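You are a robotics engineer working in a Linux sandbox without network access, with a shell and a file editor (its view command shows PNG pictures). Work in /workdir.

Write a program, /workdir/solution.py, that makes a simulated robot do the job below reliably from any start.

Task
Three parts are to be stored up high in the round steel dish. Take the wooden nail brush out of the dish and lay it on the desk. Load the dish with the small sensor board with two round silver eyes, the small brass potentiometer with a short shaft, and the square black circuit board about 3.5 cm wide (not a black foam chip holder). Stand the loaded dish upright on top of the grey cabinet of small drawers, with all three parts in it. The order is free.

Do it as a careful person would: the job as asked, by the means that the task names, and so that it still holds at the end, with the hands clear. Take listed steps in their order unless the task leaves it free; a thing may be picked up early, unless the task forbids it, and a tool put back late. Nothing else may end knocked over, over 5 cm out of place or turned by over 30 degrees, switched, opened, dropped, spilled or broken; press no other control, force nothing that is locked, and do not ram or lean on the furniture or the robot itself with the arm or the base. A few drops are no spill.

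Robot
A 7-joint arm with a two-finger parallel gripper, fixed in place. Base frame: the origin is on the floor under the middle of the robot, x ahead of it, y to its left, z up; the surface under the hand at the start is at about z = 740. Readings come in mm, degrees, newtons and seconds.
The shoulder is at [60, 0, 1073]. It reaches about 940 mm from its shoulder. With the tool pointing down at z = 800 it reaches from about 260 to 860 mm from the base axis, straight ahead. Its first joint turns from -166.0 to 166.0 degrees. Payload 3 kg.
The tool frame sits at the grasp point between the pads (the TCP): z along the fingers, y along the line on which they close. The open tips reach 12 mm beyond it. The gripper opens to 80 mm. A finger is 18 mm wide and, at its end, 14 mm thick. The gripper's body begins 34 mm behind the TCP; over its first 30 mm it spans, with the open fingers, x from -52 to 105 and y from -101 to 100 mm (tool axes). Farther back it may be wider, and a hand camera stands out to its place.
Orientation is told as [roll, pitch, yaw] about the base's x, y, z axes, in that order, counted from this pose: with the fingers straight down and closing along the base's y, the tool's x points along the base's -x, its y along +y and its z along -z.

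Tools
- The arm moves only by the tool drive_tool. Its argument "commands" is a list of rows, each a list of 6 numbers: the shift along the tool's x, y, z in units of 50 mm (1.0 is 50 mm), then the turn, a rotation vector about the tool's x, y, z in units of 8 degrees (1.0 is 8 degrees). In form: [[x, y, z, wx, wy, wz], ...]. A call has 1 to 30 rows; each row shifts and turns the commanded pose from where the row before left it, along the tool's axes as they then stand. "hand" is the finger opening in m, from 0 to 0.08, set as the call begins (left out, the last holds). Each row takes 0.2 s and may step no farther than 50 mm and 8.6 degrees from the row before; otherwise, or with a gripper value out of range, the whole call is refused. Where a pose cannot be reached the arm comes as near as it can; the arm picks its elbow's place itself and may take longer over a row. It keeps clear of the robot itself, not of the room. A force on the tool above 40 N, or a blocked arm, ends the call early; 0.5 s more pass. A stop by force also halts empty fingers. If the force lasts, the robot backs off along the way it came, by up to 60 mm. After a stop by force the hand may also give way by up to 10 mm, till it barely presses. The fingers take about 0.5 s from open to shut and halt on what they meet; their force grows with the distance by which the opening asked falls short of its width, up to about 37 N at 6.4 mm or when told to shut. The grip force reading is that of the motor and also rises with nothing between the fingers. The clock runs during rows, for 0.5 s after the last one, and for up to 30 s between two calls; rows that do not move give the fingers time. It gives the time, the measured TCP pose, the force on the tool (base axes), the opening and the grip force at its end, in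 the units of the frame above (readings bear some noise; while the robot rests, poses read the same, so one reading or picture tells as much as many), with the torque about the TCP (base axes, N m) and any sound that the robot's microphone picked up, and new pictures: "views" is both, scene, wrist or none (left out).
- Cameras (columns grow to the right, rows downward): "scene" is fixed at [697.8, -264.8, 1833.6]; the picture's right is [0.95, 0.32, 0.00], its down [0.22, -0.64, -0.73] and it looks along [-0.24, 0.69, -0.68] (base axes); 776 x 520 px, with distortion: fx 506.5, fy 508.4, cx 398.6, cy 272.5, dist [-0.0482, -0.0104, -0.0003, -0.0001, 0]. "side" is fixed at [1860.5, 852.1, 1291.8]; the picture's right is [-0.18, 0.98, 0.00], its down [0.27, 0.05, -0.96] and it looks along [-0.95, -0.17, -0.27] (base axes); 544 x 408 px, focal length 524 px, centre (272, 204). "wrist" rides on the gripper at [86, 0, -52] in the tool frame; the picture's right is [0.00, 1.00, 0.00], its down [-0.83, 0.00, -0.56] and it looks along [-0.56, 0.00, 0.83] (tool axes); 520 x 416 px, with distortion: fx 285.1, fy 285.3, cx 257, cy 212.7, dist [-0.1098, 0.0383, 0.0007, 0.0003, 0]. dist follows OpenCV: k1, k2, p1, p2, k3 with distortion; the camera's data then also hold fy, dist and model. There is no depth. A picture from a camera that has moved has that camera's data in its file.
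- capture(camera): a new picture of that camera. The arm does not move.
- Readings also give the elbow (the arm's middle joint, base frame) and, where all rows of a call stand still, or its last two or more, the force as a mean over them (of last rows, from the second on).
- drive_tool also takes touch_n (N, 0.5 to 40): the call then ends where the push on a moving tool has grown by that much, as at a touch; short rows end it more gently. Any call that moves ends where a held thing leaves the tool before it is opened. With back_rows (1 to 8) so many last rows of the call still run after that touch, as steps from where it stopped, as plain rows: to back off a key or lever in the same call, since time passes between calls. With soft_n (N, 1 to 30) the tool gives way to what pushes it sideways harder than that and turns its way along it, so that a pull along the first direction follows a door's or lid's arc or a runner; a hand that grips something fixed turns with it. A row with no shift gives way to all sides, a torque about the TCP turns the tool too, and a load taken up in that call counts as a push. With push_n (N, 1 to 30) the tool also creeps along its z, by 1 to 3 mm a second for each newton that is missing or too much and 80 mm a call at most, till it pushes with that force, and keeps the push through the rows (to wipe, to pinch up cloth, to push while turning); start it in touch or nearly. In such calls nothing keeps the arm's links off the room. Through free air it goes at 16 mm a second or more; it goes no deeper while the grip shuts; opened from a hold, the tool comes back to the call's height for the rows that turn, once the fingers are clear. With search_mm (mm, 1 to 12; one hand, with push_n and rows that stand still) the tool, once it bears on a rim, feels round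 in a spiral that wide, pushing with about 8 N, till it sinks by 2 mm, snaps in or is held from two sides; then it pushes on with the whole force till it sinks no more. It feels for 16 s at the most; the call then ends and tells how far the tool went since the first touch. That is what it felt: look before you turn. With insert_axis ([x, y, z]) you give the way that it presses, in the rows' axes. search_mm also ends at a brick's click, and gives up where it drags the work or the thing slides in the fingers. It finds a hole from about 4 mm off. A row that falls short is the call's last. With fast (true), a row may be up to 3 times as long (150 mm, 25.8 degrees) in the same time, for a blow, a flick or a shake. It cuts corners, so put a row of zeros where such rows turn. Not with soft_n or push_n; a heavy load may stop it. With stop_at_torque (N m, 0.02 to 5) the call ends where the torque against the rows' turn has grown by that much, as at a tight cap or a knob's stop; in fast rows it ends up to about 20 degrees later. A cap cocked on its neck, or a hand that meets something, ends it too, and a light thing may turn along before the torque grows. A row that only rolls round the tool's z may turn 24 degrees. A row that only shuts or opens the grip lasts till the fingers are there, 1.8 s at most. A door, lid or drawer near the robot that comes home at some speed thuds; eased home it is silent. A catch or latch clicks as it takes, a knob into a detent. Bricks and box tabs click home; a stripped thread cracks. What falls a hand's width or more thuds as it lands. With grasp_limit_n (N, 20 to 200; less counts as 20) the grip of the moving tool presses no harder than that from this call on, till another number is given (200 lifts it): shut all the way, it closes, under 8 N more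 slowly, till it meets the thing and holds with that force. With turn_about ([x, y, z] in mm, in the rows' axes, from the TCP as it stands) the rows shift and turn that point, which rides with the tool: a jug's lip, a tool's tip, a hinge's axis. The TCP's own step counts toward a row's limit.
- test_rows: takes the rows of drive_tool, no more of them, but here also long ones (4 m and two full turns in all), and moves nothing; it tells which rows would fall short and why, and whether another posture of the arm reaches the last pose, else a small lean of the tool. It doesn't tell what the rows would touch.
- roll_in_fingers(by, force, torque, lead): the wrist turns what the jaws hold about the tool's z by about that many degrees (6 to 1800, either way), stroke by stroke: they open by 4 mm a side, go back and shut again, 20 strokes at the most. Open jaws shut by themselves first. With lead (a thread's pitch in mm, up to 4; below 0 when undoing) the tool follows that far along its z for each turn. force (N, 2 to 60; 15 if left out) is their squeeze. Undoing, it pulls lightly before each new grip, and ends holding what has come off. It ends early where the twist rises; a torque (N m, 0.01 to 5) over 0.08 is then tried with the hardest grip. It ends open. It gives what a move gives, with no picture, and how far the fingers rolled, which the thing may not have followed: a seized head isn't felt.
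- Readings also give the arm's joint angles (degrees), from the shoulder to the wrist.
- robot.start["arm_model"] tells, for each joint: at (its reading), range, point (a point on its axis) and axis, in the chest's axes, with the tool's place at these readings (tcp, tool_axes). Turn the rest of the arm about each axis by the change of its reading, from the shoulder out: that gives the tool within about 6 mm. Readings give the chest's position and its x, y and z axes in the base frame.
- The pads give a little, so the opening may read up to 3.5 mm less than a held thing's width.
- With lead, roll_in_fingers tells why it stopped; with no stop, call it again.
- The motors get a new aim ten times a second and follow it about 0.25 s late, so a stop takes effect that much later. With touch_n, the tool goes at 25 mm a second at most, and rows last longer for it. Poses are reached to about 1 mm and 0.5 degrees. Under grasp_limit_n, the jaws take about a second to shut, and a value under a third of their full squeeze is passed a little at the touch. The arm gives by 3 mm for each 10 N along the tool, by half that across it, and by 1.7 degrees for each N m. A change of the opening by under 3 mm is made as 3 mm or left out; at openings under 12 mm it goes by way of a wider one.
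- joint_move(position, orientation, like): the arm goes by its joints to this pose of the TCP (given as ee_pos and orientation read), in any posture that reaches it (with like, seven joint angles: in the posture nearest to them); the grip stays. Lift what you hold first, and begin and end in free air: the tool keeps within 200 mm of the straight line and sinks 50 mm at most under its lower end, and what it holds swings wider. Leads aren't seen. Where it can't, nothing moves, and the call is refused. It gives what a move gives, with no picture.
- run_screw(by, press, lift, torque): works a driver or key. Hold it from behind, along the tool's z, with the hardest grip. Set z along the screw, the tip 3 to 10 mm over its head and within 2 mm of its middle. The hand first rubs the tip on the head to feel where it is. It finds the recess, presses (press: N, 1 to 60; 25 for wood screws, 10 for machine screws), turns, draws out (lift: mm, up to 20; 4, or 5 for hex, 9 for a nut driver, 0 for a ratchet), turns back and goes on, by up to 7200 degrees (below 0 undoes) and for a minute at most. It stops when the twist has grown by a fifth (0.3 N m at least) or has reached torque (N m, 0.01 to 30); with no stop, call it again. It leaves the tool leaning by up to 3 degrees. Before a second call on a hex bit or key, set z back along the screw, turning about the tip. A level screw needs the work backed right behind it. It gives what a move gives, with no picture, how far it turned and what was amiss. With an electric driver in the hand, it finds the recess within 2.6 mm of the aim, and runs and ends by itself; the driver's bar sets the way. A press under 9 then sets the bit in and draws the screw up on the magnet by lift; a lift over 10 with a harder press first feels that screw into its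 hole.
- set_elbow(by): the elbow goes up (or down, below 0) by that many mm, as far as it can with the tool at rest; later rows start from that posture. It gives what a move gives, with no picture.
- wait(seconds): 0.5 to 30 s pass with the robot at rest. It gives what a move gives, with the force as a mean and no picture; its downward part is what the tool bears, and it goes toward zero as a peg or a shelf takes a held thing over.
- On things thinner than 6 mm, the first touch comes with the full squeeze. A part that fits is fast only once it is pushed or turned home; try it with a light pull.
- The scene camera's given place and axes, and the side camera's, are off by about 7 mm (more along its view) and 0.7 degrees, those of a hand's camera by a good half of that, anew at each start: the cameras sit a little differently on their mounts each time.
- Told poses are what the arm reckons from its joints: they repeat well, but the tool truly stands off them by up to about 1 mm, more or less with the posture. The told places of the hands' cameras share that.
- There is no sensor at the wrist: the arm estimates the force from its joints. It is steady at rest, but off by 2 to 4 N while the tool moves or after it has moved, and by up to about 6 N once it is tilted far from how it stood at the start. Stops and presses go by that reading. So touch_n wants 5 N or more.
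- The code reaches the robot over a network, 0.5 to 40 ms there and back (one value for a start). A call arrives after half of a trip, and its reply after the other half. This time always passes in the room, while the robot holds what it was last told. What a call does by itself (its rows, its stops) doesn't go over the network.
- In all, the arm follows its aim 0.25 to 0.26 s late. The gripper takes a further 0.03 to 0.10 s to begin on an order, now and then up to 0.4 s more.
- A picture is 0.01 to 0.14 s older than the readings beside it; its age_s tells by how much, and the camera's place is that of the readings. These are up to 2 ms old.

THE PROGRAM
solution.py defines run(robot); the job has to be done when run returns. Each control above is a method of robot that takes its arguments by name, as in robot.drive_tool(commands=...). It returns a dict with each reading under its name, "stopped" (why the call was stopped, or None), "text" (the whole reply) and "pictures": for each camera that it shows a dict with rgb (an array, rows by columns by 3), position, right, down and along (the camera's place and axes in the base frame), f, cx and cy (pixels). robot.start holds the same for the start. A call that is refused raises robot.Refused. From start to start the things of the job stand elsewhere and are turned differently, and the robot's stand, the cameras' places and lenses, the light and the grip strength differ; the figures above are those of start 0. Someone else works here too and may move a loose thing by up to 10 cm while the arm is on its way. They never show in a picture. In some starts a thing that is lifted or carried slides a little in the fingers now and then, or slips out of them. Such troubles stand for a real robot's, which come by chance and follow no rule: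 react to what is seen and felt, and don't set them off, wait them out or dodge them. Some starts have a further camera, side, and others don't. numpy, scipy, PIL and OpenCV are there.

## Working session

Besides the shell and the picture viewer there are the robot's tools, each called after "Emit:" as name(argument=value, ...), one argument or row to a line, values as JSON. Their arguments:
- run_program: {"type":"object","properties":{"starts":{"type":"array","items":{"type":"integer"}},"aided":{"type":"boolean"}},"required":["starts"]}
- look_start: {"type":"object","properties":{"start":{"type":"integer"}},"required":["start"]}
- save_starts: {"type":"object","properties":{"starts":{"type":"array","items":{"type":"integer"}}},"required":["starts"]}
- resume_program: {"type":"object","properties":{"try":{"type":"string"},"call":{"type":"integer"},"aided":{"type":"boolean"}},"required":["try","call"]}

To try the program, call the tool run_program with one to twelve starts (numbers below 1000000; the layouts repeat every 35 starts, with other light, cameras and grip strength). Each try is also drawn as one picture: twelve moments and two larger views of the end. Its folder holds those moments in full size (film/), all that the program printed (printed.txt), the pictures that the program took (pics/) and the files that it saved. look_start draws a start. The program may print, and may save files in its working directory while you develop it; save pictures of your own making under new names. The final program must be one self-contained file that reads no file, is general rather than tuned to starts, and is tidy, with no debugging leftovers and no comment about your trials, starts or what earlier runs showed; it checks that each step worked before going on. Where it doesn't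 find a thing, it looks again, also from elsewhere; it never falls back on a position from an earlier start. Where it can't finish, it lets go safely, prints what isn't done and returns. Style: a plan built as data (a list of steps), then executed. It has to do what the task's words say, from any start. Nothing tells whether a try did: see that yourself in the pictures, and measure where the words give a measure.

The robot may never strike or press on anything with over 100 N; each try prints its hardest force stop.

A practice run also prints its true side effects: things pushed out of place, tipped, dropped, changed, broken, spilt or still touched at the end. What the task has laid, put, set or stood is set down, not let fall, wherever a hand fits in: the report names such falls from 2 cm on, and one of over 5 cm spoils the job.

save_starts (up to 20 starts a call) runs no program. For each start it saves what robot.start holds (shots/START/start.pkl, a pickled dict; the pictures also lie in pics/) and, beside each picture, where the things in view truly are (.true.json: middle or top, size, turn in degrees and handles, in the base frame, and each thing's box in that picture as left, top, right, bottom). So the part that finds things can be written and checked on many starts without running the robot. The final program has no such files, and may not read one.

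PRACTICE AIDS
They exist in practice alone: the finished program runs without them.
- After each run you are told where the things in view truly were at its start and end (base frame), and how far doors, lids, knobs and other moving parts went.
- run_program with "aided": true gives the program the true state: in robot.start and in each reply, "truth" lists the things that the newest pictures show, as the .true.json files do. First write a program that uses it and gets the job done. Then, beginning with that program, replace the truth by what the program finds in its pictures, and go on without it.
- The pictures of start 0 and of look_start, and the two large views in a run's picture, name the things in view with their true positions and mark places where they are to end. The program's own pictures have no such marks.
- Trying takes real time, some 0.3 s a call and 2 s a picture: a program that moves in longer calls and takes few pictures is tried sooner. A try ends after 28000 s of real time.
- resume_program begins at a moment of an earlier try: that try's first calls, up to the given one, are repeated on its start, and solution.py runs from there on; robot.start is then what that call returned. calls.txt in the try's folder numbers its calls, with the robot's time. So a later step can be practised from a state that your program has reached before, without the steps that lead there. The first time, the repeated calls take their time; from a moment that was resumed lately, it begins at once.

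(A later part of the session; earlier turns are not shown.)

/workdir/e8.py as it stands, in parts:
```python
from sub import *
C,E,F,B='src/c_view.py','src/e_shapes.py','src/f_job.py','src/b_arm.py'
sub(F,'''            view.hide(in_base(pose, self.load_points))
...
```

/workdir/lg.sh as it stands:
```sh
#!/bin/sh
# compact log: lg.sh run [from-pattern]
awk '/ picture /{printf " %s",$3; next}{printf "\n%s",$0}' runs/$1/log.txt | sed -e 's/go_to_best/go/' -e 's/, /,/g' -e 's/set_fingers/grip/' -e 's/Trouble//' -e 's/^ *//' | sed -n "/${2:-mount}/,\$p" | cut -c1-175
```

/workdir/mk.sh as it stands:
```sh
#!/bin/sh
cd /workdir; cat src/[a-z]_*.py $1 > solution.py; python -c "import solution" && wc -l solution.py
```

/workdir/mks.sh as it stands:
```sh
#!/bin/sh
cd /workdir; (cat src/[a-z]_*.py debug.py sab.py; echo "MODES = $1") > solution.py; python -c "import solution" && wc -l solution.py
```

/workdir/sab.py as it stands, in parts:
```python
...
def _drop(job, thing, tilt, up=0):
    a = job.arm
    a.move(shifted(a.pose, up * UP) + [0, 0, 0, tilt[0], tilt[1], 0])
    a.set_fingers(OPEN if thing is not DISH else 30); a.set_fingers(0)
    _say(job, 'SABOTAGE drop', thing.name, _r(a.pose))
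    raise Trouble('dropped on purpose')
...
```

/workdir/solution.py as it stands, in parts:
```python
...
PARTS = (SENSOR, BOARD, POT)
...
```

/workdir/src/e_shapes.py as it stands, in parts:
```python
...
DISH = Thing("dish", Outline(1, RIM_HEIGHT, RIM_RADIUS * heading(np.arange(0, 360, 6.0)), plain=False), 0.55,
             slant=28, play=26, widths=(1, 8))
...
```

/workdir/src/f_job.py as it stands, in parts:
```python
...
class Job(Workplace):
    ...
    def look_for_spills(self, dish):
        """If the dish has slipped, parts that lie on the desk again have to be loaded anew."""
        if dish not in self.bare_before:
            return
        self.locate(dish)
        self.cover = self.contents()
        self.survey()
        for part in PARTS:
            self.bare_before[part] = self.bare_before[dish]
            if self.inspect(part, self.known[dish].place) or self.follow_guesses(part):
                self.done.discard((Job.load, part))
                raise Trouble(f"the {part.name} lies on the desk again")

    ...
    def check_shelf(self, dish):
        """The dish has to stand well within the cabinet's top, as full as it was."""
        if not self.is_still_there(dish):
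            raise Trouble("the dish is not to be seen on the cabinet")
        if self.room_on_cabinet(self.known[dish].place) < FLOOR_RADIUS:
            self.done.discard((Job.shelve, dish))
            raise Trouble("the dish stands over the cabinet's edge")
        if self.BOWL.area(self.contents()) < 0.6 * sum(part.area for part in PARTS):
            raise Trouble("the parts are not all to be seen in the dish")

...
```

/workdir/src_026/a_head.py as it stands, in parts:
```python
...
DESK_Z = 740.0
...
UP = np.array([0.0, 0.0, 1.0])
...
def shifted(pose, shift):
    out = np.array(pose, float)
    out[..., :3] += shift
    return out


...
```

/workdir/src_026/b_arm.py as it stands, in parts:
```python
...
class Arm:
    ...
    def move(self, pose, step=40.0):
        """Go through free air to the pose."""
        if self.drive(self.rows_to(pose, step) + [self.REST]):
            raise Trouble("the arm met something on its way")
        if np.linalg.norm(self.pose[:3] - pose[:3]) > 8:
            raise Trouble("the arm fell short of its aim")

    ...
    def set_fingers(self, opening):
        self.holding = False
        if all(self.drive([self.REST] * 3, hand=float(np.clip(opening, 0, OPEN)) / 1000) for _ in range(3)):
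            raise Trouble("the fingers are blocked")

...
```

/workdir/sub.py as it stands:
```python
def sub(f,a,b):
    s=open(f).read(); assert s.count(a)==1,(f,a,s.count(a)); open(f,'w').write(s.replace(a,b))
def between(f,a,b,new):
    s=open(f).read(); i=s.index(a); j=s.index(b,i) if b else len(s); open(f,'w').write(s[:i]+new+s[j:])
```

```bash
cd /workdir; python - <<'EOF'
from sub import sub
f='src/f_job.py'
sub(f,'''        """If the dish has slipped, parts that lie on the desk again have to be loaded anew."""
        if dish not in self.bare_before:
            return
''','''        """If the dish has slipped over the desk, parts that have jumped out have to be loaded anew."""
        if dish not in self.bare_before or self.known[dish].place[2] > DESK_Z:
            return
''')
sub('sab.py','''else 30); a.set_fingers(0)''','''else 30); a.move(shifted(a.pose, 30 * UP * (thing is DISH))); a.set_fingers(0)''')
EOF
./mks.sh "{'dish':'shelf'}"
```

```text
1293 solution.py
```

Emit:
run_program(
  starts=[128,119],
)

```text
start 128: the program ran to its end; ended at 377 s after 209 calls; force stops 0; side effects: none; picture: runs/031_start128/film.png
truly, at the start (base frame, mm): nail brush middle [390.0, -250.0, 771.0], turned -90.0 degrees; electronics desk top [500.0, -530.0, 740.0], turned -90.0 degrees; distance sensor middle [300.0, -429.0, 747.0], turned 103.0 degrees; parts dish top [390.0, -250.0, 754.0], turned -90.0 degrees; brass potentiometer middle [382.0, -678.0, 748.0], turned -64.0 degrees; stepper driver board middle [485.0, -542.0, 744.0], turned -125.0 degrees; steel parts dish middle [390.0, -250.0, 761.0], turned -90.0 degrees; small parts cabinet top top [885.0, -40.0, 1040.0], turned -90.0 degrees
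truly, at the end (base frame, mm): nail brush middle [413.0, -442.0, 757.0], turned -91.0 degrees; electronics desk top [500.0, -530.0, 740.0], turned -90.0 degrees; distance sensor middle [865.0, -48.0, 1061.0], turned 86.0 degrees; parts dish top [882.0, -38.0, 1054.0], turned -100.0 degrees; brass potentiometer middle [891.0, -25.0, 1063.0], turned -3.0 degrees; stepper driver board middle [907.0, -48.0, 1058.0], turned 168.0 degrees; steel parts dish middle [882.0, -38.0, 1061.0], turned -100.0 degrees; small parts cabinet top top [885.0, -40.0, 1040.0], turned -90.0 degrees; brass potentiometer shaft middle [902.0, -21.0, 1062.0], turned to 0.0 degrees (shut 0.0, open 300.0); driver chip middle [912.0, -44.0, 1061.0], turned 168.0 degrees; top second small parts cabinet drawer middle [880.0, 8.0, 988.0], slid to 0.0 (shut 0.0, open 125.0); top left small parts cabinet drawer middle [880.0, 105.0, 988.0], slid to 0.0 (shut 0.0, open 125.0); top third small parts cabinet drawer middle [880.0, -89.0, 988.0], slid to 0.0 (shut 0.0, open 125.0); top right small parts cabinet drawer middle [880.0, -186.0, 988.0], slid to 0.0 (shut 0.0, open 125.0); second second small parts cabinet drawer middle [880.0, 8.0, 915.0], slid to 0.0 (shut 0.0, open 125.0); second left small parts cabinet drawer middle [880.0, 105.0, 915.0], slid to 0.0 (shut 0.0, open 125.0)
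truly, parts that move: top second small parts cabinet drawer slides from 0 (shut) to 125 (open) mm: 0 at the start, 0 to 0 on the way, 0 at the end; top left small parts cabinet drawer slides from 0 (shut) to 125 (open) mm: 0 at the start, 0 to 0 on the way, 0 at the end; top third small parts cabinet drawer slides from 0 (shut) to 125 (open) mm: 0 at the start, 0 to 0 on the way, 0 at the end; top right small parts cabinet drawer slides from 0 (shut) to 125 (open) mm: 0 at the start, 0 to 0 on the way, 0 at the end; second right small parts cabinet drawer slides from 0 (shut) to 125 (open) mm: 0 at the start, 0 to 0 on the way, 0 at the end; second third small parts cabinet drawer slides from 0 (shut) to 125 (open) mm: 0 at the start, 0 to 0 on the way, 0 at the end; supply power key slides from 0 (shut) to 2 (open) mm: -0 at the start, -0 to -0 on the way, -0 at the end; heat dial turns from 0 (shut) to 270 (open) degrees: 0 at the start, 0 to 0 on the way, 0 at the end
Trying to put the sensor board in the dish: the sensor board is no longer where it was.
Trying to stand the dish on the cabinet: dropped on purpose.
Done: the brush lies on the desk and the loaded dish stands on the cabinet.

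start 119: the program ran to its end; ended at 388 s after 211 calls; force stops 0; side effects: none; picture: runs/031_start119/film.png
truly, at the start (base frame, mm): nail brush middle [200.0, 390.0, 771.0], turned 0.0 degrees; electronics desk top [480.0, 500.0, 740.0], turned 0.0 degrees; distance sensor middle [619.0, 455.0, 747.0], turned 168.0 degrees; parts dish top [200.0, 390.0, 754.0], turned 0.0 degrees; brass potentiometer middle [497.0, 294.0, 748.0], turned -165.0 degrees; stepper driver board middle [604.0, 335.0, 744.0], turned -57.0 degrees; steel parts dish middle [200.0, 390.0, 761.0], turned 0.0 degrees; small parts cabinet top top [-10.0, 885.0, 1040.0], turned 0.0 degrees
truly, at the end (base frame, mm): nail brush middle [410.0, 399.0, 757.0], turned 1.0 degrees; electronics desk top [480.0, 500.0, 740.0], turned 0.0 degrees; distance sensor middle [1.0, 895.0, 1061.0], turned -49.0 degrees; parts dish top [-11.0, 887.0, 1054.0], turned 103.0 degrees; brass potentiometer middle [4.0, 846.0, 1062.0], turned 18.0 degrees; stepper driver board middle [-35.0, 885.0, 1058.0], turned 26.0 degrees; steel parts dish middle [-11.0, 887.0, 1061.0], turned 103.0 degrees; small parts cabinet top top [-10.0, 885.0, 1040.0], turned 0.0 degrees; brass potentiometer shaft middle [13.0, 854.0, 1062.0], turned to 0.0 degrees (shut 0.0, open 300.0); driver chip middle [-37.0, 878.0, 1061.0], turned 26.0 degrees; top third small parts cabinet drawer middle [39.0, 880.0, 988.0], slid to 0.0 (shut 0.0, open 125.0); top second small parts cabinet drawer middle [-58.0, 880.0, 988.0], slid to 0.0 (shut 0.0, open 125.0); top right small parts cabinet drawer middle [136.0, 880.0, 988.0], slid to 0.0 (shut 0.0, open 125.0); top left small parts cabinet drawer middle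 [-155.0, 880.0, 988.0], slid to 0.0 (shut 0.0, open 125.0); second third small parts cabinet drawer middle [39.0, 880.0, 915.0], slid to 0.0 (shut 0.0, open 125.0); second second small parts cabinet drawer middle [-58.0, 880.0, 915.0], slid to 0.0 (shut 0.0, open 125.0)
truly, parts that move: top second small parts cabinet drawer slides from 0 (shut) to 125 (open) mm: 0 at the start, 0 to 0 on the way, 0 at the end; top third small parts cabinet drawer slides from 0 (shut) to 125 (open) mm: 0 at the start, 0 to 0 on the way, 0 at the end; top left small parts cabinet drawer slides from 0 (shut) to 125 (open) mm: 0 at the start, 0 to 0 on the way, 0 at the end; second second small parts cabinet drawer slides from 0 (shut) to 125 (open) mm: 0 at the start, 0 to 0 on the way, 0 at the end; top right small parts cabinet drawer slides from 0 (shut) to 125 (open) mm: 0 at the start, 0 to 0 on the way, 0 at the end; second third small parts cabinet drawer slides from 0 (shut) to 125 (open) mm: 0 at the start, 0 to 0 on the way, 0 at the end; second left small parts cabinet drawer slides from 0 (shut) to 125 (open) mm: 0 at the start, 0 to 0 on the way, 0 at the end; supply power key slides from 0 (shut) to 2 (open) mm: -0 at the start, -0 to -0 on the way, -0 at the end
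Trying to stand the dish on the cabinet: dropped on purpose.
Done: the brush lies on the desk and the loaded dish stands on the cabinet.
```

```bash
cd /workdir; ./lg.sh 031_start128 "guesses sensor" | head -9 | cut -c1-130; python - <<'EOF'
from sub import sub
sub('src/f_job.py','< 0.6 * sum(part.area for part in PARTS)','< sum(part.area for part in PARTS)')
EOF
./mk.sh; awk 'length>120{print FILENAME": "FNR}' solution.py; python -m pyflakes solution.py 2>&1 | head; python - <<'EOF'
import ast,re,collections
s=open('/workdir/solution.py').read(); t=ast.parse(s)
words=collections.Counter(re.findall(r'[A-Za-z_]\w*',s))
defs=[n.name for n in ast.walk(t) if isinstance(n,(ast.FunctionDef,ast.ClassDef))]+[n.id for n in ast.walk(t) if isinstance(n,ast.Name) and isinstance(n.ctx,ast.Store)]+[n.attr for n in ast.walk(t) if isinstance(n,ast.Attribute) and isinstance(n.ctx,ast.Store)]+[a.asname or a.name for n in ast.walk(t) if isinstance(n,(ast.Import,ast.ImportFrom)) for a in n.names]+[a.arg for n in ast.walk(t) if isinstance(n,ast.arguments) for a in n.args]
print('used once:',sorted({d for d in defs if words[d]<2}))
print(re.findall(r'.*\b(?:open\(|pickle|truth|start ?\d|trial|debug).*',s))
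EOF
grep -n "#" solution.py | grep -v "# -----"
```

```text
123.5 guesses sensor board [[294,-430],[554,-230],[554,-274],[620,-10]]
130.4 go [286,-494,881,0,24,-97] cost 0.3 q [-62,26,-7,111,16,66,19] #16
130.4 spot sensor board ([297,-429,740],12,0.87)
136.4 go [296,-430,811,0,0,12] cost 0.2 q [-71,20,9,139,-8,22,-68]
137.5 grip 61 -> 60.6 #17
137.5 confirm RAISED ('the sensor board is no longer where it was') [296,-430,811,0,0,12] [-71,20,9,139,-8,22,-68] None
141.1 go [358,-418,839,0,24,11] cost 1.6 q [-52,22,2,125,-29,49,-38] #18
141.1 spot sensor board ([331,-517,740],3,0.79)
144.2 go [395,-506,881,0,24,10] cost 0.2 q [-55,30,4,104,-26,61,-45] #19
1196 solution.py
python3.13: No module named pyflakes
used once: []
[]
```

Emit:
run_program(
  starts=[129,130,131,132,133,134,135,136,137,138,139,140],
)

```text
start 129: the program ran to its end; ended at 310 s after 179 calls; force stops 0; side effects: none; picture: runs/032_start129/film.png
truly, at the start (base frame, mm): nail brush middle [400.0, 390.0, 771.0], turned 0.0 degrees; electronics desk top [680.0, 500.0, 740.0], turned 0.0 degrees; distance sensor middle [622.0, 342.0, 747.0], turned 99.0 degrees; parts dish top [400.0, 390.0, 754.0], turned 0.0 degrees; brass potentiometer middle [445.0, 495.0, 748.0], turned 77.0 degrees; stepper driver board middle [550.0, 358.0, 744.0], turned -97.0 degrees; steel parts dish middle [400.0, 390.0, 761.0], turned 0.0 degrees; small parts cabinet top top [190.0, 885.0, 1040.0], turned 0.0 degrees
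truly, at the end (base frame, mm): nail brush middle [745.0, 375.0, 757.0], turned 1.0 degrees; electronics desk top [680.0, 500.0, 740.0], turned 0.0 degrees; distance sensor middle [174.0, 871.0, 1061.0], turned -48.0 degrees; parts dish top [191.0, 881.0, 1054.0], turned -129.0 degrees; brass potentiometer middle [184.0, 920.0, 1062.0], turned -93.0 degrees; stepper driver board middle [217.0, 892.0, 1058.0], turned -164.0 degrees; steel parts dish middle [191.0, 881.0, 1061.0], turned -129.0 degrees; small parts cabinet top top [190.0, 885.0, 1040.0], turned 0.0 degrees; black jumper cap middle [205.0, 890.0, 1061.0], turned -164.0 degrees; brass potentiometer shaft middle [188.0, 909.0, 1062.0], turned to 0.0 degrees (shut 0.0, open 300.0); driver chip middle [220.0, 899.0, 1061.0], turned -164.0 degrees; brass spacer middle [142.0, 830.0, 978.0], turned 0.0 degrees; brass spacer middle [114.0, 830.0, 978.0], turned 0.0 degrees; brass spacer middle [170.0, 830.0, 978.0], turned -6.0 degrees; top second small parts cabinet drawer middle [142.0, 880.0, 988.0], slid to 0.0 (shut 0.0, open 125.0); spare relay middle [73.0, 831.0, 978.0], turned -6.0 degrees
truly, parts that move: top left small parts cabinet drawer slides from 0 (shut) to 125 (open) mm: 0 at the start, 0 to 0 on the way, 0 at the end; top second small parts cabinet drawer slides from 0 (shut) to 125 (open) mm: 0 at the start, 0 to 0 on the way, 0 at the end; top right small parts cabinet drawer slides from 0 (shut) to 125 (open) mm: 0 at the start, 0 to 0 on the way, 0 at the end; top third small parts cabinet drawer slides from 0 (shut) to 125 (open) mm: 0 at the start, 0 to 0 on the way, 0 at the end; supply power key slides from 0 (shut) to 2 (open) mm: -0 at the start, -0 to -0 on the way, -0 at the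 end; voltage dial turns from 0 (shut) to 270 (open) degrees: 0 at the start, 0 to 0 on the way, 0 at the end; second right small parts cabinet drawer slides from 0 (shut) to 125 (open) mm: 0 at the start, 0 to 0 on the way, 0 at the end; brass potentiometer shaft turns from 0 (shut) to 300 (open) degrees: 0 at the start, 0 to 0 on the way, 0 at the end
Done: the brush lies on the desk and the loaded dish stands on the cabinet.

start 130: the program ran to its end; ended at 340 s after 202 calls; force stops 0; side effects: none; picture: runs/032_start130/film.png
truly, at the start (base frame, mm): nail brush middle [250.0, 390.0, 771.0], turned 0.0 degrees; electronics desk top [530.0, 500.0, 740.0], turned 0.0 degrees; distance sensor middle [474.0, 320.0, 747.0], turned -90.0 degrees; parts dish top [250.0, 390.0, 754.0], turned 0.0 degrees; brass potentiometer middle [358.0, 345.0, 748.0], turned -121.0 degrees; stepper driver board middle [508.0, 477.0, 744.0], turned 124.0 degrees; steel parts dish middle [250.0, 390.0, 761.0], turned 0.0 degrees; small parts cabinet top top [40.0, 885.0, 1040.0], turned 0.0 degrees; spare relay middle [-77.0, 831.0, 978.0], turned -6.0 degrees; brass spacer middle [-36.0, 830.0, 978.0], turned 0.0 degrees; spare relay middle [-106.0, 831.0, 978.0], turned 7.0 degrees; spare relay middle [-133.0, 831.0, 978.0], turned -1.0 degrees; trimmer middle [61.0, 832.0, 975.0], turned -10.0 degrees
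truly, at the end (base frame, mm): nail brush middle [602.0, 377.0, 757.0], turned 0.0 degrees; electronics desk top [530.0, 500.0, 740.0], turned 0.0 degrees; distance sensor middle [64.0, 873.0, 1061.0], turned 87.0 degrees; parts dish top [37.0, 875.0, 1054.0], turned 174.0 degrees; brass potentiometer middle [32.0, 905.0, 1063.0], turned 17.0 degrees; stepper driver board middle [9.0, 864.0, 1058.0], turned 5.0 degrees; steel parts dish middle [37.0, 875.0, 1061.0], turned 174.0 degrees; small parts cabinet top top [40.0, 885.0, 1040.0], turned 0.0 degrees; driver chip middle [5.0, 857.0, 1061.0], turned 5.0 degrees; brass potentiometer shaft middle [41.0, 912.0, 1062.0], turned to 0.0 degrees (shut 0.0, open 300.0); brass spacer middle [20.0, 830.0, 978.0], turned -6.0 degrees; trimmer middle [61.0, 832.0, 975.0], turned -10.0 degrees; brass spacer middle [-8.0, 830.0, 978.0], turned 0.0 degrees; trimmer middle [88.0, 832.0, 975.0], turned 8.0 degrees; top third small parts cabinet drawer middle [89.0, 880.0, 988.0], slid to 0.0 (shut 0.0, open 125.0); top second small parts cabinet drawer middle [-8.0, 880.0, 988.0], slid to 0.0 (shut 0.0, open 125.0)
truly, parts that move: top left small parts cabinet drawer slides from 0 (shut) to 125 (open) mm: 0 at the start, 0 to 0 on the way, 0 at the end; top second small parts cabinet drawer slides from 0 (shut) to 125 (open) mm: 0 at the start, 0 to 0 on the way, 0 at the end; top right small parts cabinet drawer slides from 0 (shut) to 125 (open) mm: 0 at the start, 0 to 0 on the way, 0 at the end; top third small parts cabinet drawer slides from 0 (shut) to 125 (open) mm: 0 at the start, 0 to 0 on the way, 0 at the end; second right small parts cabinet drawer slides from 0 (shut) to 125 (open) mm: 0 at the start, 0 to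 0 on the way, 0 at the end; second third small parts cabinet drawer slides from 0 (shut) to 125 (open) mm: 0 at the start, 0 to 0 on the way, 0 at the end; voltage dial turns from 0 (shut) to 270 (open) degrees: 0 at the start, 0 to 0 on the way, 0 at the end; supply power key slides from 0 (shut) to 2 (open) mm: -0 at the start, -0 to -0 on the way, -0 at the end
Trying to put the black board in the dish: it slipped out of the fingers.
Trying to put the black board in the dish: it slipped out of the fingers.
Done: the brush lies on the desk and the loaded dish stands on the cabinet.

start 131: the program ran to its end; ended at 977 s after 655 calls; force stops 0; side effects: none; picture: runs/032_start131/film.png
truly, at the start (base frame, mm): nail brush middle [170.0, -382.0, 771.0], turned -135.0 degrees; electronics desk top [50.0, -658.0, 740.0], turned -135.0 degrees; distance sensor middle [94.0, -575.0, 747.0], turned 41.0 degrees; parts dish top [170.0, -382.0, 754.0], turned -135.0 degrees; brass potentiometer middle [-14.0, -417.0, 748.0], turned -146.0 degrees; stepper driver board middle [-10.0, -568.0, 744.0], turned 104.0 degrees; steel parts dish middle [170.0, -382.0, 761.0], turned -135.0 degrees; small parts cabinet top top [668.0, -583.0, 1040.0], turned -135.0 degrees
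truly, at the end (base frame, mm): nail brush middle [-115.0, -680.0, 757.0], turned -135.0 degrees; electronics desk top [50.0, -658.0, 740.0], turned -135.0 degrees; distance sensor middle [674.0, -611.0, 1061.0], turned 123.0 degrees; parts dish top [670.0, -579.0, 1054.0], turned 52.0 degrees; brass potentiometer middle [711.0, -590.0, 1065.0], turned 165.0 degrees; stepper driver board middle [695.0, -583.0, 1058.0], turned -119.0 degrees; steel parts dish middle [670.0, -579.0, 1061.0], turned 52.0 degrees; small parts cabinet top top [668.0, -583.0, 1040.0], turned -135.0 degrees; driver chip middle [691.0, -577.0, 1061.0], turned -119.0 degrees; brass potentiometer shaft middle [699.0, -591.0, 1066.0], turned to 0.0 degrees (shut 0.0, open 300.0); black jumper cap middle [687.0, -593.0, 1061.0], turned -119.0 degrees; brass spacer middle [683.0, -490.0, 978.0], turned -135.0 degrees; brass spacer middle [663.0, -510.0, 978.0], turned -135.0 degrees; top second small parts cabinet drawer middle [699.0, -545.0, 988.0], slid to 0.0 (shut 0.0, open 125.0); brass spacer middle [644.0, -529.0, 978.0], turned -141.0 degrees; top left small parts cabinet drawer middle [768.0, -477.0, 988.0], slid to 0.0 (shut 0.0, open 125.0)
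truly, parts that move: top second small parts cabinet drawer slides from 0 (shut) to 125 (open) mm: 0 at the start, 0 to 0 on the way, 0 at the end; top left small parts cabinet drawer slides from 0 (shut) to 125 (open) mm: 0 at the start, 0 to 0 on the way, 0 at the end; top third small parts cabinet drawer slides from 0 (shut) to 125 (open) mm: 0 at the start, 0 to 0 on the way, 0 at the end; top right small parts cabinet drawer slides from 0 (shut) to 125 (open) mm: 0 at the start, 0 to 0 on the way, 0 at the end; second right small parts cabinet drawer slides from 0 (shut) to 125 (open) mm: 0 at the start, 0 to 0 on the way, 0 at the end; second third small parts cabinet drawer slides from 0 (shut) to 125 (open) mm: 0 at the start, 0 to 0 on the way, 0 at the end; supply power key slides from 0 (shut) to 2 (open) mm: -0 at the start, -0 to -0 on the way, -0 at the end; fan rotor turns from 0 (shut) to 360 (open) degrees: 0 at the start, 0 to 0 on the way, 0 at the end
Trying to stand the dish on the cabinet: it slipped out of the fingers.
Trying to see that nothing is spilt: the sensor board lies on the desk again.
Trying to put the sensor board in the dish: the sensor board is no longer where it was.
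Trying to stand the dish on the cabinet: it slipped out of the fingers.
Trying to check the dish on the cabinet: the parts are not all to be seen in the dish.
Done: the brush lies on the desk and the loaded dish stands on the cabinet.

start 132: the program ran to its end; ended at 315 s after 184 calls; force stops 0; side effects: driver jumper cap was pushed out of place; driver jumper cap came off; picture: runs/032_start132/film.png
truly, at the start (base frame, mm): nail brush middle [200.0, 390.0, 771.0], turned 0.0 degrees; electronics desk top [480.0, 500.0, 740.0], turned 0.0 degrees; distance sensor middle [546.0, 338.0, 747.0], turned -148.0 degrees; parts dish top [200.0, 390.0, 754.0], turned 0.0 degrees; brass potentiometer middle [358.0, 434.0, 748.0], turned -137.0 degrees; stepper driver board middle [465.0, 486.0, 744.0], turned -26.0 degrees; steel parts dish middle [200.0, 390.0, 761.0], turned 0.0 degrees; small parts cabinet top top [-10.0, 885.0, 1040.0], turned 0.0 degrees
truly, at the end (base frame, mm): nail brush middle [697.0, 400.0, 757.0], turned 0.0 degrees; electronics desk top [480.0, 500.0, 740.0], turned 0.0 degrees; distance sensor middle [-21.0, 868.0, 1061.0], turned 151.0 degrees; parts dish top [-11.0, 883.0, 1054.0], turned -59.0 degrees; brass potentiometer middle [25.0, 865.0, 1062.0], turned 83.0 degrees; stepper driver board middle [-11.0, 905.0, 1058.0], turned -15.0 degrees; steel parts dish middle [-11.0, 883.0, 1061.0], turned -59.0 degrees; small parts cabinet top top [-10.0, 885.0, 1040.0], turned 0.0 degrees; brass potentiometer shaft middle [22.0, 876.0, 1062.0], turned to 0.0 degrees (shut 0.0, open 300.0); driver chip middle [-16.0, 901.0, 1060.0], turned -15.0 degrees; brass spacer middle [-30.0, 830.0, 978.0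], turned -6.0 degrees; trimmer middle [11.0, 832.0, 975.0], turned -10.0 degrees; trimmer middle [38.0, 832.0, 975.0], turned 8.0 degrees; top third small parts cabinet drawer middle [39.0, 880.0, 988.0], slid to 0.0 (shut 0.0, open 125.0); brass spacer middle [-58.0, 830.0, 978.0], turned 0.0 degrees; top second small parts cabinet drawer middle [-58.0, 880.0, 988.0], slid to 0.0 (shut 0.0, open 125.0)
truly, parts that move: top second small parts cabinet drawer slides from 0 (shut) to 125 (open) mm: 0 at the start, 0 to 0 on the way, 0 at the end; top third small parts cabinet drawer slides from 0 (shut) to 125 (open) mm: 0 at the start, 0 to 0 on the way, 0 at the end; top left small parts cabinet drawer slides from 0 (shut) to 125 (open) mm: 0 at the start, 0 to 0 on the way, 0 at the end; second second small parts cabinet drawer slides from 0 (shut) to 125 (open) mm: 0 at the start, 0 to 0 on the way, 0 at the end; second third small parts cabinet drawer slides from 0 (shut) to 125 (open) mm: 0 at the start, 0 to 0 on the way, 0 at the end; top right small parts cabinet drawer slides from 0 (shut) to 125 (open) mm: 0 at the start, 0 to 0 on the way, 0 at the end; second left small parts cabinet drawer slides from 0 (shut) to 125 (open) mm: 0 at the start, 0 to 0 on the way, 0 at the end; supply power key slides from 0 (shut) to 2 (open) mm: -0 at the start, -0 to -0 on the way, -0 at the end
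Done: the brush lies on the desk and the loaded dish stands on the cabinet.

start 133: the program ran to its end; ended at 328 s after 185 calls; force stops 1, the hardest at 40 N; side effects: none; picture: runs/032_start133/film.png
truly, at the start (base frame, mm): nail brush middle [200.0, 390.0, 771.0], turned 0.0 degrees; electronics desk top [480.0, 500.0, 740.0], turned 0.0 degrees; distance sensor middle [389.0, 321.0, 747.0], turned -83.0 degrees; parts dish top [200.0, 390.0, 754.0], turned 0.0 degrees; brass potentiometer middle [325.0, 339.0, 748.0], turned 152.0 degrees; stepper driver board middle [630.0, 314.0, 744.0], turned -98.0 degrees; steel parts dish middle [200.0, 390.0, 761.0], turned 0.0 degrees; small parts cabinet top top [-10.0, 885.0, 1040.0], turned 0.0 degrees
truly, at the end (base frame, mm): nail brush middle [506.0, 401.0, 757.0], turned 1.0 degrees; electronics desk top [480.0, 500.0, 740.0], turned 0.0 degrees; distance sensor middle [19.0, 875.0, 1061.0], turned 89.0 degrees; parts dish top [-10.0, 879.0, 1054.0], turned 174.0 degrees; brass potentiometer middle [-14.0, 904.0, 1062.0], turned 26.0 degrees; stepper driver board middle [-32.0, 858.0, 1058.0], turned 56.0 degrees; steel parts dish middle [-10.0, 879.0, 1061.0], turned 174.0 degrees; small parts cabinet top top [-10.0, 885.0, 1040.0], turned 0.0 degrees; driver chip middle [-29.0, 851.0, 1061.0], turned 56.0 degrees; black jumper cap middle [-23.0, 867.0, 1061.0], turned 56.0 degrees; brass potentiometer shaft middle [-6.0, 913.0, 1062.0], turned to 0.0 degrees (shut 0.0, open 300.0); brass spacer middle [-30.0, 830.0, 978.0], turned -6.0 degrees; trimmer middle [11.0, 832.0, 975.0], turned -10.0 degrees; trimmer middle [38.0, 832.0, 975.0], turned 8.0 degrees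; top third small parts cabinet drawer middle [39.0, 880.0, 988.0], slid to 0.0 (shut 0.0, open 125.0); brass spacer middle [-58.0, 830.0, 978.0], turned 0.0 degrees
truly, parts that move: top second small parts cabinet drawer slides from 0 (shut) to 125 (open) mm: 0 at the start, 0 to 0 on the way, 0 at the end; top third small parts cabinet drawer slides from 0 (shut) to 125 (open) mm: 0 at the start, 0 to 0 on the way, 0 at the end; top left small parts cabinet drawer slides from 0 (shut) to 125 (open) mm: 0 at the start, 0 to 0 on the way, 0 at the end; top right small parts cabinet drawer slides from 0 (shut) to 125 (open) mm: 0 at the start, 0 to 0 on the way, 0 at the end; second second small parts cabinet drawer slides from 0 (shut) to 125 (open) mm: 0 at the start, 0 to 0 on the way, 0 at the end; second third small parts cabinet drawer slides from 0 (shut) to 125 (open) mm: 0 at the start, 0 to 0 on the way, 0 at the end; second left small parts cabinet drawer slides from 0 (shut) to 125 (open) mm: 0 at the start, 0 to 0 on the way, 0 at the end; second right small parts cabinet drawer slides from 0 (shut) to 125 (open) mm: 0 at the start, 0 to 0 on the way, 0 at the end
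Done: the brush lies on the desk and the loaded dish stands on the cabinet.

start 134: the program ran to its end; ended at 359 s after 208 calls; force stops 0; side effects: none; picture: runs/032_start134/film.png
truly, at the start (base frame, mm): nail brush middle [200.0, 390.0, 771.0], turned 0.0 degrees; electronics desk top [480.0, 500.0, 740.0], turned 0.0 degrees; distance sensor middle [585.0, 347.0, 747.0], turned 34.0 degrees; parts dish top [200.0, 390.0, 754.0], turned 0.0 degrees; brass potentiometer middle [370.0, 332.0, 748.0], turned 178.0 degrees; stepper driver board middle [620.0, 448.0, 744.0], turned -48.0 degrees; steel parts dish middle [200.0, 390.0, 761.0], turned 0.0 degrees; small parts cabinet top top [-10.0, 885.0, 1040.0], turned 0.0 degrees
truly, at the end (base frame, mm): nail brush middle [484.0, 421.0, 757.0], turned 0.0 degrees; electronics desk top [480.0, 500.0, 740.0], turned 0.0 degrees; distance sensor middle [-28.0, 871.0, 1061.0], turned -46.0 degrees; parts dish top [-10.0, 886.0, 1054.0], turned -80.0 degrees; brass potentiometer middle [15.0, 868.0, 1062.0], turned 65.0 degrees; stepper driver board middle [2.0, 909.0, 1058.0], turned -127.0 degrees; steel parts dish middle [-10.0, 886.0, 1061.0], turned -80.0 degrees; small parts cabinet top top [-10.0, 885.0, 1040.0], turned 0.0 degrees; black jumper cap middle [-7.0, 900.0, 1061.0], turned -127.0 degrees; driver chip middle [0.0, 916.0, 1061.0], turned -127.0 degrees; brass spacer middle [-30.0, 830.0, 978.0], turned -6.0 degrees; brass spacer middle [-58.0, 830.0, 978.0], turned 0.0 degrees; brass spacer middle [-86.0, 830.0, 978.0], turned 0.0 degrees; top second small parts cabinet drawer middle [-58.0, 880.0, 988.0], slid to 0.0 (shut 0.0, open 125.0); trimmer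 middle [11.0, 832.0, 975.0], turned -10.0 degrees; trimmer middle [38.0, 832.0, 975.0], turned 8.0 degrees
truly, parts that move: top second small parts cabinet drawer slides from 0 (shut) to 125 (open) mm: 0 at the start, 0 to 0 on the way, 0 at the end; top third small parts cabinet drawer slides from 0 (shut) to 125 (open) mm: 0 at the start, 0 to 0 on the way, 0 at the end; top left small parts cabinet drawer slides from 0 (shut) to 125 (open) mm: 0 at the start, 0 to 0 on the way, 0 at the end; second second small parts cabinet drawer slides from 0 (shut) to 125 (open) mm: 0 at the start, 0 to 0 on the way, 0 at the end; second third small parts cabinet drawer slides from 0 (shut) to 125 (open) mm: 0 at the start, 0 to 0 on the way, 0 at the end; top right small parts cabinet drawer slides from 0 (shut) to 125 (open) mm: 0 at the start, 0 to 0 on the way, 0 at the end; second left small parts cabinet drawer slides from 0 (shut) to 125 (open) mm: 0 at the start, 0 to 0 on the way, 0 at the end; second right small parts cabinet drawer slides from 0 (shut) to 125 (open) mm: 0 at the start, 0 to 0 on the way, 0 at the end
Trying to put the potentiometer in the dish: it slipped out of the fingers.
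Done: the brush lies on the desk and the loaded dish stands on the cabinet.

start 135: the program ran to its end; ended at 424 s after 248 calls; force stops 0; side effects: none; picture: runs/032_start135/film.png
truly, at the start (base frame, mm): nail brush middle [200.0, 390.0, 771.0], turned 0.0 degrees; electronics desk top [480.0, 500.0, 740.0], turned 0.0 degrees; distance sensor middle [501.0, 290.0, 747.0], turned -174.0 degrees; parts dish top [200.0, 390.0, 754.0], turned 0.0 degrees; brass potentiometer middle [568.0, 454.0, 748.0], turned 80.0 degrees; stepper driver board middle [683.0, 293.0, 744.0], turned -91.0 degrees; steel parts dish middle [200.0, 390.0, 761.0], turned 0.0 degrees; small parts cabinet top top [-10.0, 885.0, 1040.0], turned 0.0 degrees
truly, at the end (base frame, mm): nail brush middle [413.0, 401.0, 757.0], turned 0.0 degrees; electronics desk top [480.0, 500.0, 740.0], turned 0.0 degrees; distance sensor middle [-10.0, 896.0, 1061.0], turned -19.0 degrees; parts dish top [-14.0, 882.0, 1054.0], turned 163.0 degrees; brass potentiometer middle [19.0, 857.0, 1063.0], turned 61.0 degrees; stepper driver board middle [-33.0, 860.0, 1058.0], turned 133.0 degrees; steel parts dish middle [-14.0, 882.0, 1061.0], turned 163.0 degrees; small parts cabinet top top [-10.0, 885.0, 1040.0], turned 0.0 degrees; driver chip middle [-26.0, 860.0, 1061.0], turned 133.0 degrees; brass potentiometer shaft middle [20.0, 868.0, 1062.0], turned to 0.0 degrees (shut 0.0, open 300.0); black jumper cap middle [-40.0, 870.0, 1061.0], turned 133.0 degrees; brass spacer middle [-30.0, 830.0, 978.0], turned -6.0 degrees; trimmer middle [11.0, 832.0, 975.0], turned -10.0 degrees; brass spacer middle [-58.0, 830.0, 978.0], turned 0.0 degrees; top third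 small parts cabinet drawer middle [39.0, 880.0, 988.0], slid to 0.0 (shut 0.0, open 125.0); trimmer middle [38.0, 832.0, 975.0], turned 8.0 degrees
truly, parts that move: top second small parts cabinet drawer slides from 0 (shut) to 125 (open) mm: 0 at the start, 0 to 0 on the way, 0 at the end; top left small parts cabinet drawer slides from 0 (shut) to 125 (open) mm: 0 at the start, 0 to 0 on the way, 0 at the end; top third small parts cabinet drawer slides from 0 (shut) to 125 (open) mm: 0 at the start, 0 to 0 on the way, 0 at the end; second second small parts cabinet drawer slides from 0 (shut) to 125 (open) mm: 0 at the start, 0 to 0 on the way, 0 at the end; second left small parts cabinet drawer slides from 0 (shut) to 125 (open) mm: 0 at the start, 0 to 0 on the way, 0 at the end; second third small parts cabinet drawer slides from 0 (shut) to 125 (open) mm: 0 at the start, 0 to 0 on the way, 0 at the end; top right small parts cabinet drawer slides from 0 (shut) to 125 (open) mm: 0 at the start, 0 to 0 on the way, 0 at the end; third second small parts cabinet drawer slides from 0 (shut) to 125 (open) mm: 0 at the start, 0 to 0 on the way, 0 at the end
Trying to put the sensor board in the dish: it slipped out of the fingers.
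Trying to put the black board in the dish: it slipped out of the fingers.
Trying to put the black board in the dish: the black board is no longer where it was.
Done: the brush lies on the desk and the loaded dish stands on the cabinet.

start 136: the program ran to its end; ended at 937 s after 637 calls; force stops 0; side effects: none; picture: runs/032_start136/film.png
truly, at the start (base frame, mm): nail brush middle [250.0, 390.0, 771.0], turned 0.0 degrees; electronics desk top [530.0, 500.0, 740.0], turned 0.0 degrees; distance sensor middle [628.0, 397.0, 747.0], turned 180.0 degrees; parts dish top [250.0, 390.0, 754.0], turned 0.0 degrees; brass potentiometer middle [549.0, 335.0, 748.0], turned 37.0 degrees; stepper driver board middle [733.0, 380.0, 744.0], turned -5.0 degrees; steel parts dish middle [250.0, 390.0, 761.0], turned 0.0 degrees; small parts cabinet top top [40.0, 885.0, 1040.0], turned 0.0 degrees
truly, at the end (base frame, mm): nail brush middle [464.0, 398.0, 757.0], turned 1.0 degrees; electronics desk top [530.0, 500.0, 740.0], turned 0.0 degrees; distance sensor middle [250.0, 376.0, 761.0], turned -180.0 degrees; parts dish top [250.0, 390.0, 754.0], turned 0.0 degrees; brass potentiometer middle [549.0, 335.0, 748.0], turned 37.0 degrees; stepper driver board middle [491.0, 516.0, 749.0], turned 123.0 degrees; steel parts dish middle [250.0, 390.0, 761.0], turned 0.0 degrees; small parts cabinet top top [40.0, 885.0, 1040.0], turned 0.0 degrees; supply lead plug middle [231.0, 563.0, 768.0], turned 0.0 degrees; LED lamp board middle [250.0, 555.0, 749.0], turned 0.0 degrees; supply lead middle [260.0, 632.0, 760.0]; cross screwdriver middle [100.0, 625.0, 755.0], turned 4.0 degrees; supply power key middle [292.0, 718.0, 793.0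], slid to -0.0 (shut 0.0, open 2.0); voltage dial middle [338.0, 712.0, 786.0], turned to 0.0 degrees (shut 0.0, open 270.0); top right small parts cabinet drawer middle [186.0, 880.0, 988.0], slid to 0.0 (shut 0.0, open 125.0); iron cord middle [375.0, 633.0, 751.0]
truly, parts that move: top second small parts cabinet drawer slides from 0 (shut) to 125 (open) mm: 0 at the start, 0 to 0 on the way, 0 at the end; top left small parts cabinet drawer slides from 0 (shut) to 125 (open) mm: 0 at the start, 0 to 0 on the way, 0 at the end; top third small parts cabinet drawer slides from 0 (shut) to 125 (open) mm: 0 at the start, 0 to 0 on the way, 0 at the end; top right small parts cabinet drawer slides from 0 (shut) to 125 (open) mm: 0 at the start, 0 to 0 on the way, 0 at the end; second right small parts cabinet drawer slides from 0 (shut) to 125 (open) mm: 0 at the start, 0 to 0 on the way, 0 at the end; supply power key slides from 0 (shut) to 2 (open) mm: -0 at the start, -0 to -0 on the way, -0 at the end; voltage dial turns from 0 (shut) to 270 (open) degrees: 0 at the start, 0 to 0 on the way, 0 at the end; fan rotor turns from 0 (shut) to 360 (open) degrees: 0 at the start, 0 to 0 on the way, 0 at the end
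Trying to put the black board in the dish: it slipped out of the fingers.
Trying to put the black board in the dish: the black board is not to be seen.
Trying to put the black board in the dish: the black board is not to be seen.
Trying to put the black board in the dish: the black board is not to be seen.
Trying to put the black board in the dish: the black board is not to be seen.
Trying to put the black board in the dish: the black board is not to be seen.
Trying to put the black board in the dish: the black board is not to be seen.
Trying to put the black board in the dish: the black board is not to be seen.
Not done: put the black board in the dish; put the potentiometer in the dish; see that nothing is spilt; stand the dish on the cabinet; check the dish on the cabinet.

start 137: the program ran to its end; ended at 418 s after 226 calls; force stops 0; side effects: none; picture: runs/032_start137/film.png
truly, at the start (base frame, mm): nail brush middle [810.0, -300.0, 771.0], turned 90.0 degrees; electronics desk top [700.0, -20.0, 740.0], turned 90.0 degrees; distance sensor middle [673.0, -228.0, 747.0], turned 62.0 degrees; parts dish top [810.0, -300.0, 754.0], turned 90.0 degrees; brass potentiometer middle [820.0, -34.0, 748.0], turned -105.0 degrees; stepper driver board middle [763.0, -162.0, 744.0], turned -83.0 degrees; steel parts dish middle [810.0, -300.0, 761.0], turned 90.0 degrees; small parts cabinet top top [315.0, -510.0, 1040.0], turned 90.0 degrees
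truly, at the end (base frame, mm): nail brush middle [775.0, 84.0, 757.0], turned 130.0 degrees; electronics desk top [700.0, -20.0, 740.0], turned 90.0 degrees; distance sensor middle [296.0, -513.0, 1061.0], turned 35.0 degrees; parts dish top [317.0, -511.0, 1054.0], turned 63.0 degrees; brass potentiometer middle [309.0, -547.0, 1062.0], turned 19.0 degrees; stepper driver board middle [348.0, -510.0, 1058.0], turned 9.0 degrees; steel parts dish middle [317.0, -511.0, 1061.0], turned 63.0 degrees; small parts cabinet top top [315.0, -510.0, 1040.0], turned 90.0 degrees; brass potentiometer shaft middle [318.0, -539.0, 1058.0], turned to -0.0 degrees (shut 0.0, open 300.0); driver chip middle [344.0, -517.0, 1061.0], turned 9.0 degrees; top third small parts cabinet drawer middle [320.0, -461.0, 988.0], slid to 0.0 (shut 0.0, open 125.0); top second small parts cabinet drawer middle [320.0, -558.0, 988.0], slid to 0.0 (shut 0.0, open 125.0); top right small parts cabinet drawer middle [320.0, -364.0, 988.0], slid to 0.0 (shut 0.0, open 125.0); top left small parts cabinet drawer middle [320.0, -655.0, 988.0], slid to 0.0 (shut 0.0, open 125.0); spare relay middle [369.0, -627.0, 978.0], turned 84.0 degrees; spare relay middle [369.0, -656.0, 978.0], turned 97.0 degrees
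truly, parts that move: meter dial turns from 0 (shut) to 270 (open) degrees: 0 at the start, 0 to 0 on the way, 0 at the end; fan rotor turns from 0 (shut) to 360 (open) degrees: 0 at the start, 0 to 0 on the way, 0 at the end; tester power key slides from 0 (shut) to 2 (open) mm: -0 at the start, -0 to -0 on the way, -0 at the end; heat dial turns from 0 (shut) to 270 (open) degrees: 0 at the start, 0 to 0 on the way, 0 at the end; station power key slides from 0 (shut) to 2 (open) mm: -0 at the start, -0 to -0 on the way, -0 at the end; top right small parts cabinet drawer slides from 0 (shut) to 125 (open) mm: 0 at the start, 0 to 0 on the way, 0 at the end; top third small parts cabinet drawer slides from 0 (shut) to 125 (open) mm: 0 at the start, 0 to 0 on the way, 0 at the end; second right small parts cabinet drawer slides from 0 (shut) to 125 (open) mm: 0 at the start, 0 to 0 on the way, 0 at the end
Trying to find the cabinet: the cabinet is not to be seen.
Done: the brush lies on the desk and the loaded dish stands on the cabinet.

start 138: the program ran to its end; ended at 315 s after 180 calls; force stops 0; side effects: none; picture: runs/032_start138/film.png
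truly, at the start (base frame, mm): nail brush middle [300.0, 390.0, 771.0], turned 0.0 degrees; electronics desk top [580.0, 500.0, 740.0], turned 0.0 degrees; distance sensor middle [558.0, 334.0, 747.0], turned 73.0 degrees; parts dish top [300.0, 390.0, 754.0], turned 0.0 degrees; brass potentiometer middle [613.0, 408.0, 748.0], turned -173.0 degrees; stepper driver board middle [733.0, 322.0, 744.0], turned -80.0 degrees; steel parts dish middle [300.0, 390.0, 761.0], turned 0.0 degrees; small parts cabinet top top [90.0, 885.0, 1040.0], turned 0.0 degrees
truly, at the end (base frame, mm): nail brush middle [485.0, 424.0, 757.0], turned 0.0 degrees; electronics desk top [580.0, 500.0, 740.0], turned 0.0 degrees; distance sensor middle [85.0, 912.0, 1061.0], turned -161.0 degrees; parts dish top [93.0, 881.0, 1054.0], turned 129.0 degrees; brass potentiometer middle [60.0, 858.0, 1062.0], turned -44.0 degrees; stepper driver board middle [122.0, 874.0, 1058.0], turned -12.0 degrees; steel parts dish middle [93.0, 881.0, 1061.0], turned 129.0 degrees; small parts cabinet top top [90.0, 885.0, 1040.0], turned 0.0 degrees; brass potentiometer shaft middle [71.0, 854.0, 1062.0], turned to 0.0 degrees (shut 0.0, open 300.0); driver chip middle [116.0, 869.0, 1061.0], turned -12.0 degrees; brass spacer middle [70.0, 830.0, 978.0], turned -6.0 degrees; brass spacer middle [42.0, 830.0, 978.0], turned 0.0 degrees; trimmer middle [111.0, 832.0, 975.0], turned -10.0 degrees; top second small parts cabinet drawer middle [42.0, 880.0, 988.0], slid to 0.0 (shut 0.0, open 125.0); top third small parts cabinet drawer middle [139.0, 880.0, 988.0], slid to 0.0 (shut 0.0, open 125.0); trimmer middle [138.0, 832.0, 975.0], turned 8.0 degrees
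truly, parts that move: top second small parts cabinet drawer slides from 0 (shut) to 125 (open) mm: 0 at the start, 0 to 0 on the way, 0 at the end; top left small parts cabinet drawer slides from 0 (shut) to 125 (open) mm: 0 at the start, 0 to 0 on the way, 0 at the end; top third small parts cabinet drawer slides from 0 (shut) to 125 (open) mm: 0 at the start, 0 to 0 on the way, 0 at the end; second second small parts cabinet drawer slides from 0 (shut) to 125 (open) mm: 0 at the start, 0 to 0 on the way, 0 at the end; second left small parts cabinet drawer slides from 0 (shut) to 125 (open) mm: 0 at the start, 0 to 0 on the way, 0 at the end; top right small parts cabinet drawer slides from 0 (shut) to 125 (open) mm: 0 at the start, 0 to 0 on the way, 0 at the end; second right small parts cabinet drawer slides from 0 (shut) to 125 (open) mm: 0 at the start, 0 to 0 on the way, 0 at the end; supply power key slides from 0 (shut) to 2 (open) mm: -0 at the start, -0 to -0 on the way, -0 at the end
Done: the brush lies on the desk and the loaded dish stands on the cabinet.

start 139: the program ran to its end; ended at 325 s after 193 calls; force stops 0; side effects: none; picture: runs/032_start139/film.png
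truly, at the start (base frame, mm): nail brush middle [200.0, 390.0, 771.0], turned 0.0 degrees; electronics desk top [480.0, 500.0, 740.0], turned 0.0 degrees; distance sensor middle [565.0, 539.0, 747.0], turned -49.0 degrees; parts dish top [200.0, 390.0, 754.0], turned 0.0 degrees; brass potentiometer middle [431.0, 481.0, 748.0], turned 60.0 degrees; stepper driver board middle [347.0, 395.0, 744.0], turned 112.0 degrees; steel parts dish middle [200.0, 390.0, 761.0], turned 0.0 degrees; small parts cabinet top top [-10.0, 885.0, 1040.0], turned 0.0 degrees
truly, at the end (base frame, mm): nail brush middle [505.0, 377.0, 757.0], turned 0.0 degrees; electronics desk top [480.0, 500.0, 740.0], turned 0.0 degrees; distance sensor middle [-12.0, 903.0, 1061.0], turned 27.0 degrees; parts dish top [-7.0, 885.0, 1054.0], turned 114.0 degrees; brass potentiometer middle [-22.0, 856.0, 1063.0], turned -148.0 degrees; stepper driver board middle [23.0, 879.0, 1058.0], turned 164.0 degrees; steel parts dish middle [-7.0, 885.0, 1061.0], turned 114.0 degrees; small parts cabinet top top [-10.0, 885.0, 1040.0], turned 0.0 degrees; brass potentiometer shaft middle [-29.0, 847.0, 1062.0], turned to 0.0 degrees (shut 0.0, open 300.0); driver chip middle [29.0, 883.0, 1061.0], turned 164.0 degrees; top third small parts cabinet drawer middle [39.0, 880.0, 988.0], slid to 0.0 (shut 0.0, open 125.0); top second small parts cabinet drawer middle [-58.0, 880.0, 988.0], slid to 0.0 (shut 0.0, open 125.0); top right small parts cabinet drawer middle [136.0, 880.0, 988.0], slid to 0.0 (shut 0.0, open 125.0); top left small parts cabinet drawer middle [-155.0, 880.0, 988.0], slid to 0.0 (shut 0.0, open 125.0); second third small parts cabinet drawer middle [39.0, 880.0, 915.0], slid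 to 0.0 (shut 0.0, open 125.0); second second small parts cabinet drawer middle [-58.0, 880.0, 915.0], slid to 0.0 (shut 0.0, open 125.0)
truly, parts that move: top third small parts cabinet drawer slides from 0 (shut) to 125 (open) mm: 0 at the start, 0 to 0 on the way, 0 at the end; top second small parts cabinet drawer slides from 0 (shut) to 125 (open) mm: 0 at the start, 0 to 0 on the way, 0 at the end; top right small parts cabinet drawer slides from 0 (shut) to 125 (open) mm: 0 at the start, 0 to 0 on the way, 0 at the end; second third small parts cabinet drawer slides from 0 (shut) to 125 (open) mm: 0 at the start, 0 to 0 on the way, 0 at the end; second right small parts cabinet drawer slides from 0 (shut) to 125 (open) mm: 0 at the start, 0 to 0 on the way, 0 at the end; voltage dial turns from 0 (shut) to 270 (open) degrees: 0 at the start, 0 to 0 on the way, 0 at the end; supply power key slides from 0 (shut) to 2 (open) mm: -0 at the start, -0 to -0 on the way, -0 at the end; heat dial turns from 0 (shut) to 270 (open) degrees: 0 at the start, 0 to 0 on the way, 0 at the end
Done: the brush lies on the desk and the loaded dish stands on the cabinet.

start 140: the program ran to its end; ended at 339 s after 193 calls; force stops 0; side effects: none; picture: runs/032_start140/film.png
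truly, at the start (base frame, mm): nail brush middle [200.0, 390.0, 771.0], turned 0.0 degrees; electronics desk top [480.0, 500.0, 740.0], turned 0.0 degrees; distance sensor middle [290.0, 268.0, 747.0], turned 26.0 degrees; parts dish top [200.0, 390.0, 754.0], turned 0.0 degrees; brass potentiometer middle [575.0, 391.0, 748.0], turned -44.0 degrees; stepper driver board middle [607.0, 328.0, 744.0], turned 161.0 degrees; steel parts dish middle [200.0, 390.0, 761.0], turned 0.0 degrees; small parts cabinet top top [-10.0, 885.0, 1040.0], turned 0.0 degrees; brass spacer middle [-86.0, 830.0, 978.0], turned 0.0 degrees; brass spacer middle [-58.0, 830.0, 978.0], turned 0.0 degrees; spare relay middle [-127.0, 831.0, 978.0], turned -6.0 degrees; spare relay middle [-156.0, 831.0, 978.0], turned 7.0 degrees; trimmer middle [11.0, 832.0, 975.0], turned -10.0 degrees; spare relay middle [-183.0, 831.0, 978.0], turned -1.0 degrees
truly, at the end (base frame, mm): nail brush middle [437.0, 401.0, 757.0], turned -1.0 degrees; electronics desk top [480.0, 500.0, 740.0], turned 0.0 degrees; distance sensor middle [-31.0, 882.0, 1061.0], turned -76.0 degrees; parts dish top [-10.0, 883.0, 1054.0], turned -103.0 degrees; brass potentiometer middle [-8.0, 919.0, 1063.0], turned 174.0 degrees; stepper driver board middle [13.0, 877.0, 1058.0], turned -1.0 degrees; steel parts dish middle [-10.0, 883.0, 1061.0], turned -103.0 degrees; small parts cabinet top top [-10.0, 885.0, 1040.0], turned 0.0 degrees; driver chip middle [9.0, 871.0, 1061.0], turned -1.0 degrees; black jumper cap middle [25.0, 874.0, 1061.0], turned -1.0 degrees; brass potentiometer shaft middle [-19.0, 916.0, 1062.0], turned to 0.0 degrees (shut 0.0, open 300.0); brass spacer middle [-30.0, 830.0, 978.0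], turned -6.0 degrees; trimmer middle [11.0, 832.0, 975.0], turned -10.0 degrees; brass spacer middle [-58.0, 830.0, 978.0], turned 0.0 degrees; top third small parts cabinet drawer middle [39.0, 880.0, 988.0], slid to 0.0 (shut 0.0, open 125.0); trimmer middle [38.0, 832.0, 975.0], turned 8.0 degrees
truly, parts that move: top second small parts cabinet drawer slides from 0 (shut) to 125 (open) mm: 0 at the start, 0 to 0 on the way, 0 at the end; top left small parts cabinet drawer slides from 0 (shut) to 125 (open) mm: 0 at the start, 0 to 0 on the way, 0 at the end; top right small parts cabinet drawer slides from 0 (shut) to 125 (open) mm: 0 at the start, 0 to 0 on the way, 0 at the end; top third small parts cabinet drawer slides from 0 (shut) to 125 (open) mm: 0 at the start, 0 to 0 on the way, 0 at the end; second right small parts cabinet drawer slides from 0 (shut) to 125 (open) mm: 0 at the start, 0 to 0 on the way, 0 at the end; supply power key slides from 0 (shut) to 2 (open) mm: -0 at the start, -0 to -0 on the way, -0 at the end; fan rotor turns from 0 (shut) to 360 (open) degrees: 0 at the start, 0 to 0 on the way, 0 at the end; heat dial turns from 0 (shut) to 270 (open) degrees: 0 at the start, 0 to 0 on the way, 0 at the end
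Done: the brush lies on the desk and the loaded dish stands on the cabinet.
```

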